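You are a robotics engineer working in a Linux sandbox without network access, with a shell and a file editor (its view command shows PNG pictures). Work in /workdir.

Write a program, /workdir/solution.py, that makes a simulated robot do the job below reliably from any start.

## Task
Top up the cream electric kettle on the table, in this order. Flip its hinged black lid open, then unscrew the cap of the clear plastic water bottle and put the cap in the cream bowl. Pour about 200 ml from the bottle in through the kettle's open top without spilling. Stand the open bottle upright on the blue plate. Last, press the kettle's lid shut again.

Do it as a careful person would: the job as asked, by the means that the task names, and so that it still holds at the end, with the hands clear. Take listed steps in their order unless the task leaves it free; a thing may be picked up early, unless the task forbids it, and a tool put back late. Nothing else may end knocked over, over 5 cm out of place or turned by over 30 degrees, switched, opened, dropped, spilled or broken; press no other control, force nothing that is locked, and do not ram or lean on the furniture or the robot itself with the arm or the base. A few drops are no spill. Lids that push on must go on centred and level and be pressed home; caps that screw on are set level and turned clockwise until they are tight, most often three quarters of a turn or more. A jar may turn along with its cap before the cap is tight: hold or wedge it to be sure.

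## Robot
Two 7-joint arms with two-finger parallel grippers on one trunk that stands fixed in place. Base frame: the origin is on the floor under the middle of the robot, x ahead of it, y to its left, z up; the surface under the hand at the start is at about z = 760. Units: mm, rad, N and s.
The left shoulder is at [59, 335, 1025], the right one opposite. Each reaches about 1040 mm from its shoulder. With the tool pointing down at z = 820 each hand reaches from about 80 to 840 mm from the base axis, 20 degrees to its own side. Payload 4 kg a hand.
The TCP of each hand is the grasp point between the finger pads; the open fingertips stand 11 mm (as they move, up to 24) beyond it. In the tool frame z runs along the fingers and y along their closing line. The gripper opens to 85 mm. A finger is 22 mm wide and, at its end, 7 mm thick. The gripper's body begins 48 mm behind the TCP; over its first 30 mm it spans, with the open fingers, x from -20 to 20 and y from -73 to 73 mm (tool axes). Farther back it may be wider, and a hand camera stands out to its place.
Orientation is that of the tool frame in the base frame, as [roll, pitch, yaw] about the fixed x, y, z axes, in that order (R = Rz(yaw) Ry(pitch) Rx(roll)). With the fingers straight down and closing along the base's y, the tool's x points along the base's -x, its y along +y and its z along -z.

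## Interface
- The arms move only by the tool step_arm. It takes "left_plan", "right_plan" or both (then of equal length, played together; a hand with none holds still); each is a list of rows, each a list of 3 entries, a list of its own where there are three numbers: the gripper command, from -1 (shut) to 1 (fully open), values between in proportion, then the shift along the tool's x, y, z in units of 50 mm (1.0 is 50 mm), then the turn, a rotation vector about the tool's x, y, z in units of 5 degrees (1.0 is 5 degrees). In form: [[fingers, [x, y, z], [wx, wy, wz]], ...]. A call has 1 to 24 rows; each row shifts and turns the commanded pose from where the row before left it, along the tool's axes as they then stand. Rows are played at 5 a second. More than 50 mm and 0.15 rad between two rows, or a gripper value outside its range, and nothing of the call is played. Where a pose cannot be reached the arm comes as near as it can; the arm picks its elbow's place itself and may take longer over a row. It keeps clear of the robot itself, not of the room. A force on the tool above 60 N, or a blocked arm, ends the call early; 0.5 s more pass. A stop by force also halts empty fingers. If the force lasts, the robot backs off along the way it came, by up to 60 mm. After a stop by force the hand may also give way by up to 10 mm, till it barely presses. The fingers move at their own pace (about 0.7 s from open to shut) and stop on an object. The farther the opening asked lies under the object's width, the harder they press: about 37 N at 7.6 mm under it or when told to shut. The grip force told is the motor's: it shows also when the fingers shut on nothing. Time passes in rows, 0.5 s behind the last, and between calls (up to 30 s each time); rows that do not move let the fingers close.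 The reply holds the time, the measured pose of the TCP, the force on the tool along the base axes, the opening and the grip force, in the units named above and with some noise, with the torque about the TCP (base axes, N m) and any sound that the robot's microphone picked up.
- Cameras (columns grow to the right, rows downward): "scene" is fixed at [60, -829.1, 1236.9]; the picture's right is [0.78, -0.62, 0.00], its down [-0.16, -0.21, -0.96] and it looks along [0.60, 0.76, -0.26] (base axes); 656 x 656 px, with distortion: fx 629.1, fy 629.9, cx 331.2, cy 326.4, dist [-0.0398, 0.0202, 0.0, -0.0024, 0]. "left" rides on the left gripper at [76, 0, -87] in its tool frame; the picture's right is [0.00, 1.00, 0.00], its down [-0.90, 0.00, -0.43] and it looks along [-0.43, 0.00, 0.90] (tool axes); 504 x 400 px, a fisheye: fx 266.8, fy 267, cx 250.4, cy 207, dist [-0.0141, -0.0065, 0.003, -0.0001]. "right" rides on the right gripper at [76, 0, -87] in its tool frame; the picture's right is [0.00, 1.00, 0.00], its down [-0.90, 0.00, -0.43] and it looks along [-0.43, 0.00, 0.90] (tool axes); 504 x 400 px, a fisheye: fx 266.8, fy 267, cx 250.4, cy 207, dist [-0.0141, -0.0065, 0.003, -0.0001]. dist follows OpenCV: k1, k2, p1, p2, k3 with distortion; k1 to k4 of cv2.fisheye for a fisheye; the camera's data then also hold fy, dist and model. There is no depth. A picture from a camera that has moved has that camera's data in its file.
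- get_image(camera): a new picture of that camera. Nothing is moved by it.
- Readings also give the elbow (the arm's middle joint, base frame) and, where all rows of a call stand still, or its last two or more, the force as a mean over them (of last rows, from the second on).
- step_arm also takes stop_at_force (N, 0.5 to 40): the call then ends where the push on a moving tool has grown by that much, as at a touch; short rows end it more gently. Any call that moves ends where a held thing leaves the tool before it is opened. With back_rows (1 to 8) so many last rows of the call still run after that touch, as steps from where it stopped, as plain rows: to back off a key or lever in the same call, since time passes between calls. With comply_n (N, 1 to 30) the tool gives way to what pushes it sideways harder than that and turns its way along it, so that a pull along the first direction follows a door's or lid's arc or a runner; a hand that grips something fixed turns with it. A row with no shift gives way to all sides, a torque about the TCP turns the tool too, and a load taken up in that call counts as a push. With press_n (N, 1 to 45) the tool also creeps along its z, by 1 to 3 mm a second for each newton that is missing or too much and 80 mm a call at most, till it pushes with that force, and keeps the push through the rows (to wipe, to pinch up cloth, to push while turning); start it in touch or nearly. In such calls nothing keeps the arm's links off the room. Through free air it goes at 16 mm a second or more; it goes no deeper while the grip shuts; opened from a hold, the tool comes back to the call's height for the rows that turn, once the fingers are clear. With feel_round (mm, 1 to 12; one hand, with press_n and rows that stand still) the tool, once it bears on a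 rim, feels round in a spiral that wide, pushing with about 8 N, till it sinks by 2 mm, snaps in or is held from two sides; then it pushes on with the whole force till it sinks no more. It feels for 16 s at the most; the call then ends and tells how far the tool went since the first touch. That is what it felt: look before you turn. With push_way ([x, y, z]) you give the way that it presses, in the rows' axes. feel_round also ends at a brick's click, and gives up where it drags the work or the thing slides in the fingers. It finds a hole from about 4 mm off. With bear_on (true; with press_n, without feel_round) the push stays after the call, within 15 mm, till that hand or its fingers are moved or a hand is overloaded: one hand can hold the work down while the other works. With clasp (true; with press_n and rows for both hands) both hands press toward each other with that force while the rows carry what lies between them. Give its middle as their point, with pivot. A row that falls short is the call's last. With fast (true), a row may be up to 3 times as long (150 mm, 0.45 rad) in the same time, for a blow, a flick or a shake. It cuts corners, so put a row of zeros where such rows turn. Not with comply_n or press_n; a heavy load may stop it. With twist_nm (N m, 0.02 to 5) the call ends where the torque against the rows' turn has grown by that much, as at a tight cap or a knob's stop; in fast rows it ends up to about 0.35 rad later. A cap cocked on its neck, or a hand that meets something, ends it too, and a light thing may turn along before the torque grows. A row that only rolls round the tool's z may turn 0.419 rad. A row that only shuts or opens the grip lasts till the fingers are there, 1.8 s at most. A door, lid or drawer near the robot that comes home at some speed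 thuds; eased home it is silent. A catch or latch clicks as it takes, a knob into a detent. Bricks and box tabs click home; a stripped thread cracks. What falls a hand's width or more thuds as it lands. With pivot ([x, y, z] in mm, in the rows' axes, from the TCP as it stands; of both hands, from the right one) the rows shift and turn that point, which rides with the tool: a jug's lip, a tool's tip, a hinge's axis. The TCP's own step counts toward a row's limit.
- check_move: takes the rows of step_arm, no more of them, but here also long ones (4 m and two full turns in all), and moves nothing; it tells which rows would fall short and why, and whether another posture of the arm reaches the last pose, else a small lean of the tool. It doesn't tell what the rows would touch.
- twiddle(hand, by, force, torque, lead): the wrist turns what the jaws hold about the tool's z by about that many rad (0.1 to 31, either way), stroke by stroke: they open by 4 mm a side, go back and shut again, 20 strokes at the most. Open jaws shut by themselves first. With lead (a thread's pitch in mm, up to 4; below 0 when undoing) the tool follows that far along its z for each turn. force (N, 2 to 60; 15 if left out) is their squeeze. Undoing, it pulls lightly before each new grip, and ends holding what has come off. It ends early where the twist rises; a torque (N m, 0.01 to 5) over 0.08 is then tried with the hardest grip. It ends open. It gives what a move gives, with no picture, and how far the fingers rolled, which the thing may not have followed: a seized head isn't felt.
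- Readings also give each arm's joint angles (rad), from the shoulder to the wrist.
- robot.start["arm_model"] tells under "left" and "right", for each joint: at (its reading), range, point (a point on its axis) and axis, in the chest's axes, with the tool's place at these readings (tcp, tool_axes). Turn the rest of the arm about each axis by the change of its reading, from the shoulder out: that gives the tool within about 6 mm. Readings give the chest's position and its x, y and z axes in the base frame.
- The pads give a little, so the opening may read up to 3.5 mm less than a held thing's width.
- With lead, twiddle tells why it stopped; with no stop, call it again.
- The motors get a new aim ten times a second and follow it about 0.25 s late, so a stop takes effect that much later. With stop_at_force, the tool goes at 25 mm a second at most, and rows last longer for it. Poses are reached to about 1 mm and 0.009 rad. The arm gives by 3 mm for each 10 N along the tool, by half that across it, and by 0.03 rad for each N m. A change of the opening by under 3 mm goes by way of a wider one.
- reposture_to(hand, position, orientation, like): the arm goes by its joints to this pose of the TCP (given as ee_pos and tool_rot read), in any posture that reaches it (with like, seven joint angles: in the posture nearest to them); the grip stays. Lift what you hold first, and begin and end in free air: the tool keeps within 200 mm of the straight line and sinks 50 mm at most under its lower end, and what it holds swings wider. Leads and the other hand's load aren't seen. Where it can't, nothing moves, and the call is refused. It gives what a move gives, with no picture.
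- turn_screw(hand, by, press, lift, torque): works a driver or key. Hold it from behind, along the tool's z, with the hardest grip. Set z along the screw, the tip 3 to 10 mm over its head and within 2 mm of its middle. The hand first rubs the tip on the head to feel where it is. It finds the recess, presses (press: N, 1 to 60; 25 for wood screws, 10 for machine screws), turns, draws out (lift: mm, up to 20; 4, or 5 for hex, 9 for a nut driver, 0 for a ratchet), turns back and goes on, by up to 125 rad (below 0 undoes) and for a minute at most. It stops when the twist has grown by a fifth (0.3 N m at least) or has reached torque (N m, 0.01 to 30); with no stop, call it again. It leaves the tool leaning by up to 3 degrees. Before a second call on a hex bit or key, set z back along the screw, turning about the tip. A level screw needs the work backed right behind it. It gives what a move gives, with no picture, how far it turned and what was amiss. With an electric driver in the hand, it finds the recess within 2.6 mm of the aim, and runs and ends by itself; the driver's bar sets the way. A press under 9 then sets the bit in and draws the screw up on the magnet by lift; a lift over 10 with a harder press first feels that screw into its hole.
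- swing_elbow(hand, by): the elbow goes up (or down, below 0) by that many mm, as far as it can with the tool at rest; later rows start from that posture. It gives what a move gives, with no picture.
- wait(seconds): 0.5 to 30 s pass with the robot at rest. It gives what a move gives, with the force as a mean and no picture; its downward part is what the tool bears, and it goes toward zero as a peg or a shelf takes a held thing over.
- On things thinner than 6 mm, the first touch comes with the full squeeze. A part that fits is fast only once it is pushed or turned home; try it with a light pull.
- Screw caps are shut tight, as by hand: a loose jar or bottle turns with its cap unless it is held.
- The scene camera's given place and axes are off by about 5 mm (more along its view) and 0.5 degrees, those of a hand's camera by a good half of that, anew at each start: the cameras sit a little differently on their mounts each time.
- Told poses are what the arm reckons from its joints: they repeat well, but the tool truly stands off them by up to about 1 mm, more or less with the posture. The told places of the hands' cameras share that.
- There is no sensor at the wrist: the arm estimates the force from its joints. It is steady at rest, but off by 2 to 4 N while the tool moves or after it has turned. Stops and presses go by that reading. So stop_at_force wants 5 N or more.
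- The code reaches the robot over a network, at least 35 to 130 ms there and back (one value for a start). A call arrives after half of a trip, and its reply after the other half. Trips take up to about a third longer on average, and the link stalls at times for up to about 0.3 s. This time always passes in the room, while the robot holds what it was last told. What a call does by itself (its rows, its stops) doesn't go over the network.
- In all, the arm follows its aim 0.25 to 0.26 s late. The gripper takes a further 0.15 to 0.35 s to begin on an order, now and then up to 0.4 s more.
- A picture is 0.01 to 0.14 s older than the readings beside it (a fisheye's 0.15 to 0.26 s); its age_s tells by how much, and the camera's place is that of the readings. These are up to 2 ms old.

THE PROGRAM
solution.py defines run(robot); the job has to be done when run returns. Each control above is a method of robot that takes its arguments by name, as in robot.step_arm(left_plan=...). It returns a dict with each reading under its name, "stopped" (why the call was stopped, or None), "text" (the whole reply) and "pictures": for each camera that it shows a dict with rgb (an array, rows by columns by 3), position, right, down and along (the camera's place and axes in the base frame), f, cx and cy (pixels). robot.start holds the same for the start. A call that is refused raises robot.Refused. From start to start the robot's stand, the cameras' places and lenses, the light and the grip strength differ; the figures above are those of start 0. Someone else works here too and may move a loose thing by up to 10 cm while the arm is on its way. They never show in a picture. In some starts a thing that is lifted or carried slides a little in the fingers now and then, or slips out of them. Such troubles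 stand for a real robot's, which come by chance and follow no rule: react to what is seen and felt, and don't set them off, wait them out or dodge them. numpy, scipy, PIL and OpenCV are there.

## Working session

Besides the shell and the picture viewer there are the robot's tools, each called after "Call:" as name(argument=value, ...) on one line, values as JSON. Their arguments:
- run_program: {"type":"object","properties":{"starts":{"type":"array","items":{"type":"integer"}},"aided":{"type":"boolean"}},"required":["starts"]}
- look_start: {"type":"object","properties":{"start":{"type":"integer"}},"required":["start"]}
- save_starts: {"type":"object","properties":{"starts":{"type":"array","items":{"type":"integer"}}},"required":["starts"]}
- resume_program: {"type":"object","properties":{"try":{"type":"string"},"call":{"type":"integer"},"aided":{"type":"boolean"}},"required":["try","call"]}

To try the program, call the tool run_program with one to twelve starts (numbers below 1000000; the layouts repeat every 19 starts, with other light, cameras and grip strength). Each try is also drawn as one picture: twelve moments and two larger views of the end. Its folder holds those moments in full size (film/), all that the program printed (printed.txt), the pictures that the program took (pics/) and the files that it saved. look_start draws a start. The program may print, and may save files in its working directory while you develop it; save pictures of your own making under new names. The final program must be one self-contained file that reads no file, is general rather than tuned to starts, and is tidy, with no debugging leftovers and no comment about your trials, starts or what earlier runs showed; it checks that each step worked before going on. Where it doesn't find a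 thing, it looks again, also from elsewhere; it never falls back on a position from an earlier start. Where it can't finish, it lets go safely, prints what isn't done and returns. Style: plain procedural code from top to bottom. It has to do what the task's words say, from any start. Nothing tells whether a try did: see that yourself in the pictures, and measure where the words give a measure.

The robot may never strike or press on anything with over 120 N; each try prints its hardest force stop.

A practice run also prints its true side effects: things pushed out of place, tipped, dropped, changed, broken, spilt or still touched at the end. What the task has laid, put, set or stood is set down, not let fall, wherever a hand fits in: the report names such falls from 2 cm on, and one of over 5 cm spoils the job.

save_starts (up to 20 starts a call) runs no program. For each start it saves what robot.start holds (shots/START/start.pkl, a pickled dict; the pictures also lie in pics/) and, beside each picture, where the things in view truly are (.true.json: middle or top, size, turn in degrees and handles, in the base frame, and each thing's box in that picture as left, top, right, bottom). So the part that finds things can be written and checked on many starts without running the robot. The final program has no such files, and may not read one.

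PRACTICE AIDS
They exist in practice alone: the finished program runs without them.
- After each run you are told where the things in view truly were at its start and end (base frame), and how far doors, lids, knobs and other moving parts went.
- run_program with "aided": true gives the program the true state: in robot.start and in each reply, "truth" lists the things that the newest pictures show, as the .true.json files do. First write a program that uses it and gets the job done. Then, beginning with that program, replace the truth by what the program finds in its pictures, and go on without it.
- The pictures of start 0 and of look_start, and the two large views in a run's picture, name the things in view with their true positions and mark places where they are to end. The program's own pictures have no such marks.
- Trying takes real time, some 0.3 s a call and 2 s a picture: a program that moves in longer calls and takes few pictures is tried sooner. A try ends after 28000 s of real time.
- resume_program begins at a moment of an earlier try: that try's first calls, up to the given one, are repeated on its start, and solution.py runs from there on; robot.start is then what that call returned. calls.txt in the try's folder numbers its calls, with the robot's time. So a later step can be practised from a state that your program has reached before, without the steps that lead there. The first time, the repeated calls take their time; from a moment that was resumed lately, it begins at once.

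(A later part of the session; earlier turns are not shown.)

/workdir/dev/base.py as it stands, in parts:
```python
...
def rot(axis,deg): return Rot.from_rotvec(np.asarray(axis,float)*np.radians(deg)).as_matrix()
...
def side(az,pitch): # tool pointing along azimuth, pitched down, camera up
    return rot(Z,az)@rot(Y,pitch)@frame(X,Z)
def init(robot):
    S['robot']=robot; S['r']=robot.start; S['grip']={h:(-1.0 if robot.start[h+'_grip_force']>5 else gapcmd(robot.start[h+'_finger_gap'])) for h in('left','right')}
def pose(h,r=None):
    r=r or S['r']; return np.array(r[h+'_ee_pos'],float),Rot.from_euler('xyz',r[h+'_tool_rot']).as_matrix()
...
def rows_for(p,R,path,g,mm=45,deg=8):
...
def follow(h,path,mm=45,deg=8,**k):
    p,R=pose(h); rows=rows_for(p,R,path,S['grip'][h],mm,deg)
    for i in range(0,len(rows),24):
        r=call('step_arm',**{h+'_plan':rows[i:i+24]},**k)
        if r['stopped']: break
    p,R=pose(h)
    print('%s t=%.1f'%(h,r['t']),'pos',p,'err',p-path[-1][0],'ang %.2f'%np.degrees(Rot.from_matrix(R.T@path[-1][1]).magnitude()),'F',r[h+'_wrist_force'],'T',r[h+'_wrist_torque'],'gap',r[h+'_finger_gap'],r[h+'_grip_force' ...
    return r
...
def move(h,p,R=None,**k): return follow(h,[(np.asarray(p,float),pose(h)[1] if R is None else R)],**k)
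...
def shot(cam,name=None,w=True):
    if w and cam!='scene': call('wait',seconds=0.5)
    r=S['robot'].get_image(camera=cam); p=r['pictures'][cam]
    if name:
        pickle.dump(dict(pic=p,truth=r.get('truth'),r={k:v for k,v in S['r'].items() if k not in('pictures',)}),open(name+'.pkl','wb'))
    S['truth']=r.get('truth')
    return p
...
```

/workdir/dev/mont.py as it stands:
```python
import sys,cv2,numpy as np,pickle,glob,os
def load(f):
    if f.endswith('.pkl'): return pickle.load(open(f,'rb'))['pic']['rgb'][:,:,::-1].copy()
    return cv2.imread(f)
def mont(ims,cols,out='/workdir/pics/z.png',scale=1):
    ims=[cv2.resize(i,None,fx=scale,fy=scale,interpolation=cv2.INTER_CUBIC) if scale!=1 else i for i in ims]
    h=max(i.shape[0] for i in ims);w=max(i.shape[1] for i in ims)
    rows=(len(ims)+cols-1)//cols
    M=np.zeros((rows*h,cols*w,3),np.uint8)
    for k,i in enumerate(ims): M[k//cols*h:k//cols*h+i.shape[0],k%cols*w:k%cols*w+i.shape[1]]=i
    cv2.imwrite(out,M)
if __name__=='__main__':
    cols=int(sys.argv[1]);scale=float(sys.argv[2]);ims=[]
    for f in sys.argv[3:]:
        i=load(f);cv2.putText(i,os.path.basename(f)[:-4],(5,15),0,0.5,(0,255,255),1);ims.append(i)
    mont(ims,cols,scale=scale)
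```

View /workdir/pics/z.png

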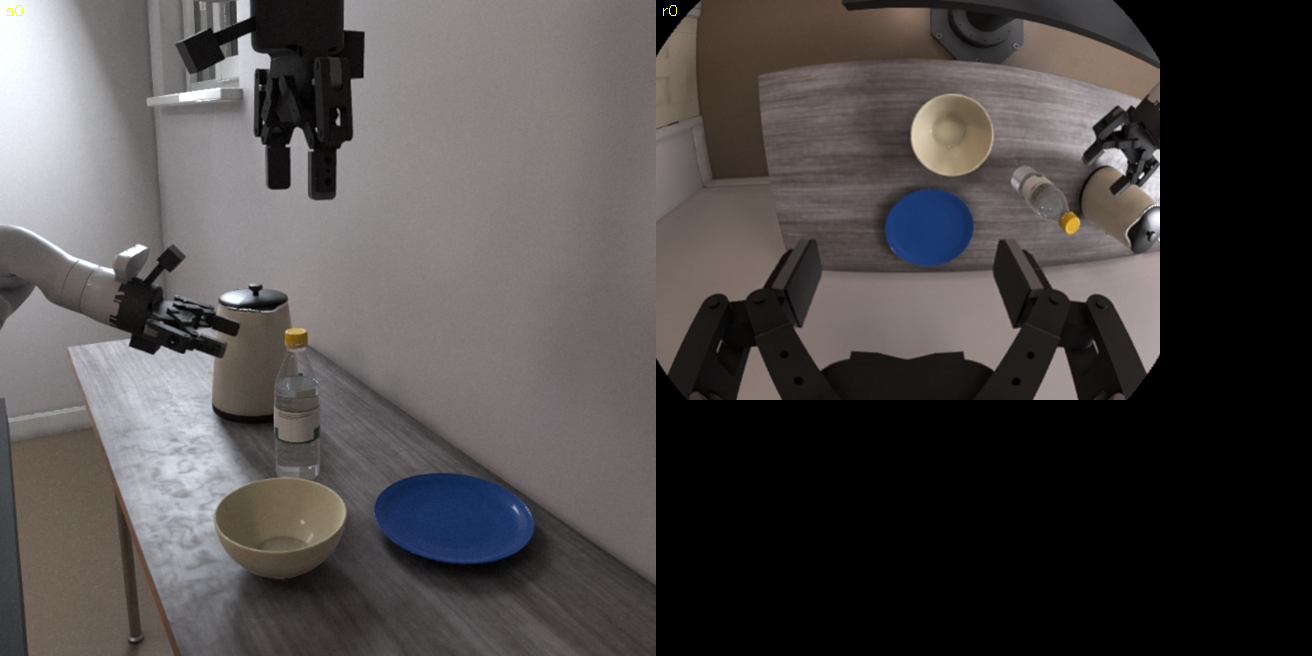

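```bash
cd /workdir; cat > solution.py <<'E'
import sys,re; sys.path.insert(0,'/workdir/dev')
from base import *
def code(r):
    f=r.get('left hand would fall short')
    if not f or not f.startswith('row'): return ' ok '
    n=re.search(r'\(row (\d+)',f).group(1)
    j=re.search(r'joint (\d)',f)
    return '%s:%s'%(n,'j'+j.group(1) if j else 'bd' if 'body' in f else 'xx')
def run(robot):
    init(robot)
    move('right',[430,-330,1200],side(170,100))
    follow('left',[([450,150,1150],side(h,90)) for h in (180,135,90,45,0,-30)])
    p,R=pose('left'); H=(-80,-65,-50,-35,-20,-5,10)
    print(H)
    for bx,by in [(540,-70),(590,-70),(590,-120),(450,-30),(440,-90),(480,10),(540,30),(500,-160),(590,30),(690,-100),(650,-200)]:
        out=[]
        for h in H:
            b=np.array([bx,by,874.]); u=side(h,0)[:,2]
            path=[(b-150*u+160*Z,side(h,45)),(b-55*u+15*Z,side(h,25)),(b-40*u,side(h,0)),(b,side(h,0))]
            r=robot.check_move(left_plan=rows_for(p,R,path,1,1000,170)); out.append(code(r))
        print(bx,by,out)
    print(r['text'])
    b=np.array([540,-70,874.]);h=-40;u=side(h,0)[:,2]
    for i,(q,Q) in enumerate([(b-150*u+160*Z,side(h,45)),(b-55*u+15*Z,side(h,25)),(b-40*u,side(h,0))]):
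        r=move('left',q,Q); print(r['left_elbow']); shot('left','l%d'%i); shot('scene','s%d'%i)
    p,R=pose('left')
    for kx,ky in [(570,180),(620,130),(620,180),(470,180),(500,250),(570,280),(500,110),(720,130),(680,250)]:
        out=[]
        for h in (-45,-30,-15,0,15,30,45):
            O=np.array([kx,ky,956.]);u=rot(Z,h)@X;v=rot(Z,h)@Y;path=[(b,side(-40,0))]
            for t,s,o in zip([0,30,55,72,90],[150,92,28,26,26],[35,72,80,55,36]):
                Q=rot(u,-t); path.append((O-s*v+o*Z-Q@Z*99,Q@side(h,0)))
            r=robot.check_move(left_plan=rows_for(p,R,path,1,1000,170)); out.append(code(r))
        print(kx,ky,out)
    for kx,ky in [(660,-280),(710,-330),(710,-430),(600,-200),(560,-330),(740,-200)]:
        out=[]
        for h in (-75,-60,-45,-30,-15,0):
            path=[(b,side(-40,0)),(np.array([kx,ky,883.]),side(h,0))]
            r=robot.check_move(left_plan=rows_for(p,R,path,1,1000,170)); out.append(code(r))
        print(kx,ky,out)
E
```

```text
(no output)
```

Call:
run_program(starts=[1], aided=true)

```text
start 1: the program ran to its end; ended at 33 s after 191 calls; force stops 0; side effects: none; picture: runs/008_start1/film.png
truly, at the start (base frame, mm): electric kettle lid middle [569.0, 183.0, 959.0], turned to -0.0 degrees (shut 0.0, open 82.0); water bottle middle [540.0, -70.0, 866.0], turned 90.0 degrees; electric kettle middle [570.0, 211.0, 858.0], turned 90.0 degrees; side plate middle [660.0, -280.0, 770.0], turned 90.0 degrees; lid middle [540.0, -70.0, 970.0], turned 90.0 degrees; cereal bowl middle [440.0, -250.0, 794.0], turned 90.0 degrees
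truly, at the end (base frame, mm): electric kettle lid middle [569.0, 183.0, 959.0], turned to -0.0 degrees (shut 0.0, open 82.0); water bottle middle [540.0, -70.0, 866.0], turned 90.0 degrees; electric kettle middle [570.0, 211.0, 858.0], turned 90.0 degrees; side plate middle [660.0, -280.0, 770.0], turned 90.0 degrees; lid middle [540.0, -70.0, 970.0], turned 90.0 degrees; cereal bowl middle [440.0, -250.0, 794.0], turned 90.0 degrees
truly, parts that move: electric kettle lid turns from 0 (shut) to 82 (open) degrees: -0 at the start, -0 to -0 on the way, -0 at the end
5  150.1 1150. ] err [-0.5  0.1  0. ] ang 0.12 F [-1.0, -0.2, 1.4] T [-0.36, -0.02, -0.73] gap 85.2 0.1 q [0.949, 0.321, 0.787, 1.215, -0.225, 1.691, 0.309] None []
(-80, -65, -50, -35, -20, -5, 10)
540 -70 [' ok ', ' ok ', ' ok ', ' ok ', ' ok ', ' ok ', ' ok ']
590 -70 [' ok ', ' ok ', ' ok ', ' ok ', ' ok ', ' ok ', ' ok ']
590 -120 [' ok ', ' ok ', ' ok ', ' ok ', ' ok ', ' ok ', ' ok ']
450 -30 [' ok ', ' ok ', '2:j4', '2:j4', ' ok ', '3:j6', ' ok ']
440 -90 [' ok ', ' ok ', '2:j4', ' ok ', '3:j6', ' ok ', ' ok ']
480 10 [' ok ', ' ok ', '2:j4', '2:j4', '2:j4', '3:j6', '3:bd']
540 30 [' ok ', ' ok ', ' ok ', '2:j4', ' ok ', '3:j6', ' ok ']
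500 -160 [' ok ', ' ok ', ' ok ', ' ok ', ' ok ', ' ok ', ' ok ']
590 30 [' ok ', ' ok ', ' ok ', ' ok ', ' ok ', ' ok ', ' ok ']
690 -100 [' ok ', ' ok ', ' ok ', ' ok ', ' ok ', ' ok ', ' ok ']
650 -200 [' ok ', ' ok ', ' ok ', ' ok ', ' ok ', ' ok ', ' ok ']
every row is in reach
left t=19.6 pos [ 426.1   26.4 1033.7] err [ 1.007 -0.018 -0.3  ] ang 0.10 F [-0.4, -1.5, 2.9] T [-0.15, 0.39, -0.5] gap 85.2 0.2 q [1.318, 0.003, 0.644, 2.229, -0.127, 0.124, 0.141] None []
[68.1, 326.0, 1446.1]
left t=24.1 pos [496.5 -34.5 889.2] err [-1.368  0.147  0.2  ] ang 0.41 F [-1.5, -1.4, 1.9] T [-0.17, 0.24, -0.32] gap 85.2 0.1 q [0.565, 0.75, -0.162, 2.381, -0.037, -1.112, 0.117] None []
[303.9, 181.0, 1333.2]
left t=26.8 pos [510.3 -44.1 874.5] err [0.942 0.188 0.5  ] ang 0.03 F [-0.2, -1.8, 3.0] T [-0.12, 0.54, -0.3] gap 85.2 0.0 q [0.59, 1.241, -0.108, 2.3, 0.08, -1.96, 0.134] None []
[392.7, 113.0, 1162.0]
570 180 ['2:j4', '3:j2', ' ok ', ' ok ', ' ok ', ' ok ', ' ok ']
620 130 [' ok ', ' ok ', ' ok ', ' ok ', ' ok ', ' ok ', ' ok ']
620 180 [' ok ', ' ok ', ' ok ', ' ok ', ' ok ', ' ok ', ' ok ']
470 180 ['2:j4', '2:j4', '3:j4', ' ok ', ' ok ', ' ok ', ' ok ']
500 250 ['2:j4', '2:j4', '2:j4', '4:j4', ' ok ', ' ok ', ' ok ']
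570 280 ['3:j2', '2:j4', '3:j2', ' ok ', ' ok ', ' ok ', ' ok ']
500 110 ['2:j4', '3:j2', ' ok ', ' ok ', ' ok ', ' ok ', ' ok ']
720 130 [' ok ', ' ok ', ' ok ', ' ok ', ' ok ', ' ok ', '2:j4']
680 250 [' ok ', ' ok ', ' ok ', ' ok ', ' ok ', ' ok ', ' ok ']
660 -280 [' ok ', ' ok ', ' ok ', ' ok ', ' ok ', ' ok ']
710 -330 [' ok ', ' ok ', ' ok ', ' ok ', ' ok ', '2:j4']
710 -430 ['2:j4', ' ok ', ' ok ', ' ok ', '2:j4', '2:j4']
600 -200 [' ok ', ' ok ', ' ok ', ' ok ', ' ok ', ' ok ']
560 -330 [' ok ', ' ok ', ' ok ', ' ok ', ' ok ', ' ok ']
740 -200 [' ok ', ' ok ', ' ok ', ' ok ', ' ok ', ' ok ']
```

```bash
cd /workdir; r=$(ls -d runs/*_start1 | tail -1); cut -c1-330 $r/printed.txt; python3 dev/mont.py 3 0.8 $r/s[012].pkl $r/l[012].pkl
```

```text
right t=2.0 pos [ 430.  -330.1 1199.9] err [ 0.  -0.1 -0.1] ang 0.13 F [-1.5, 0.4, 0.3] T [-0.02, -0.12, -0.08] gap 85.2 0.1 q [0.253, 0.016, 0.234, 1.365, 0.031, 1.592, 2.951] None []
left t=13.3 pos [ 449.5  150.1 1150. ] err [-0.5  0.1  0. ] ang 0.12 F [-1.0, -0.2, 1.4] T [-0.36, -0.02, -0.73] gap 85.2 0.1 q [0.949, 0.321, 0.787, 1.215, -0.225, 1.691, 0.309] None []
(-80, -65, -50, -35, -20, -5, 10)
540 -70 [' ok ', ' ok ', ' ok ', ' ok ', ' ok ', ' ok ', ' ok ']
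590 -70 [' ok ', ' ok ', ' ok ', ' ok ', ' ok ', ' ok ', ' ok ']
590 -120 [' ok ', ' ok ', ' ok ', ' ok ', ' ok ', ' ok ', ' ok ']
450 -30 [' ok ', ' ok ', '2:j4', '2:j4', ' ok ', '3:j6', ' ok ']
440 -90 [' ok ', ' ok ', '2:j4', ' ok ', '3:j6', ' ok ', ' ok ']
480 10 [' ok ', ' ok ', '2:j4', '2:j4', '2:j4', '3:j6', '3:bd']
540 30 [' ok ', ' ok ', ' ok ', '2:j4', ' ok ', '3:j6', ' ok ']
500 -160 [' ok ', ' ok ', ' ok ', ' ok ', ' ok ', ' ok ', ' ok ']
590 30 [' ok ', ' ok ', ' ok ', ' ok ', ' ok ', ' ok ', ' ok ']
690 -100 [' ok ', ' ok ', ' ok ', ' ok ', ' ok ', ' ok ', ' ok ']
650 -200 [' ok ', ' ok ', ' ok ', ' ok ', ' ok ', ' ok ', ' ok ']
every row is in reach
left t=19.6 pos [ 426.1   26.4 1033.7] err [ 1.007 -0.018 -0.3  ] ang 0.10 F [-0.4, -1.5, 2.9] T [-0.15, 0.39, -0.5] gap 85.2 0.2 q [1.318, 0.003, 0.644, 2.229, -0.127, 0.124, 0.141] None []
[68.1, 326.0, 1446.1]
left t=24.1 pos [496.5 -34.5 889.2] err [-1.368  0.147  0.2  ] ang 0.41 F [-1.5, -1.4, 1.9] T [-0.17, 0.24, -0.32] gap 85.2 0.1 q [0.565, 0.75, -0.162, 2.381, -0.037, -1.112, 0.117] None []
[303.9, 181.0, 1333.2]
left t=26.8 pos [510.3 -44.1 874.5] err [0.942 0.188 0.5  ] ang 0.03 F [-0.2, -1.8, 3.0] T [-0.12, 0.54, -0.3] gap 85.2 0.0 q [0.59, 1.241, -0.108, 2.3, 0.08, -1.96, 0.134] None []
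[392.7, 113.0, 1162.0]
570 180 ['2:j4', '3:j2', ' ok ', ' ok ', ' ok ', ' ok ', ' ok ']
620 130 [' ok ', ' ok ', ' ok ', ' ok ', ' ok ', ' ok ', ' ok ']
620 180 [' ok ', ' ok ', ' ok ', ' ok ', ' ok ', ' ok ', ' ok ']
470 180 ['2:j4', '2:j4', '3:j4', ' ok ', ' ok ', ' ok ', ' ok ']
500 250 ['2:j4', '2:j4', '2:j4', '4:j4', ' ok ', ' ok ', ' ok ']
570 280 ['3:j2', '2:j4', '3:j2', ' ok ', ' ok ', ' ok ', ' ok ']
500 110 ['2:j4', '3:j2', ' ok ', ' ok ', ' ok ', ' ok ', ' ok ']
720 130 [' ok ', ' ok ', ' ok ', ' ok ', ' ok ', ' ok ', '2:j4']
680 250 [' ok ', ' ok ', ' ok ', ' ok ', ' ok ', ' ok ', ' ok ']
660 -280 [' ok ', ' ok ', ' ok ', ' ok ', ' ok ', ' ok ']
710 -330 [' ok ', ' ok ', ' ok ', ' ok ', ' ok ', '2:j4']
710 -430 ['2:j4', ' ok ', ' ok ', ' ok ', '2:j4', '2:j4']
600 -200 [' ok ', ' ok ', ' ok ', ' ok ', ' ok ', ' ok ']
560 -330 [' ok ', ' ok ', ' ok ', ' ok ', ' ok ', ' ok ']
740 -200 [' ok ', ' ok ', ' ok ', ' ok ', ' ok ', ' ok ']
```

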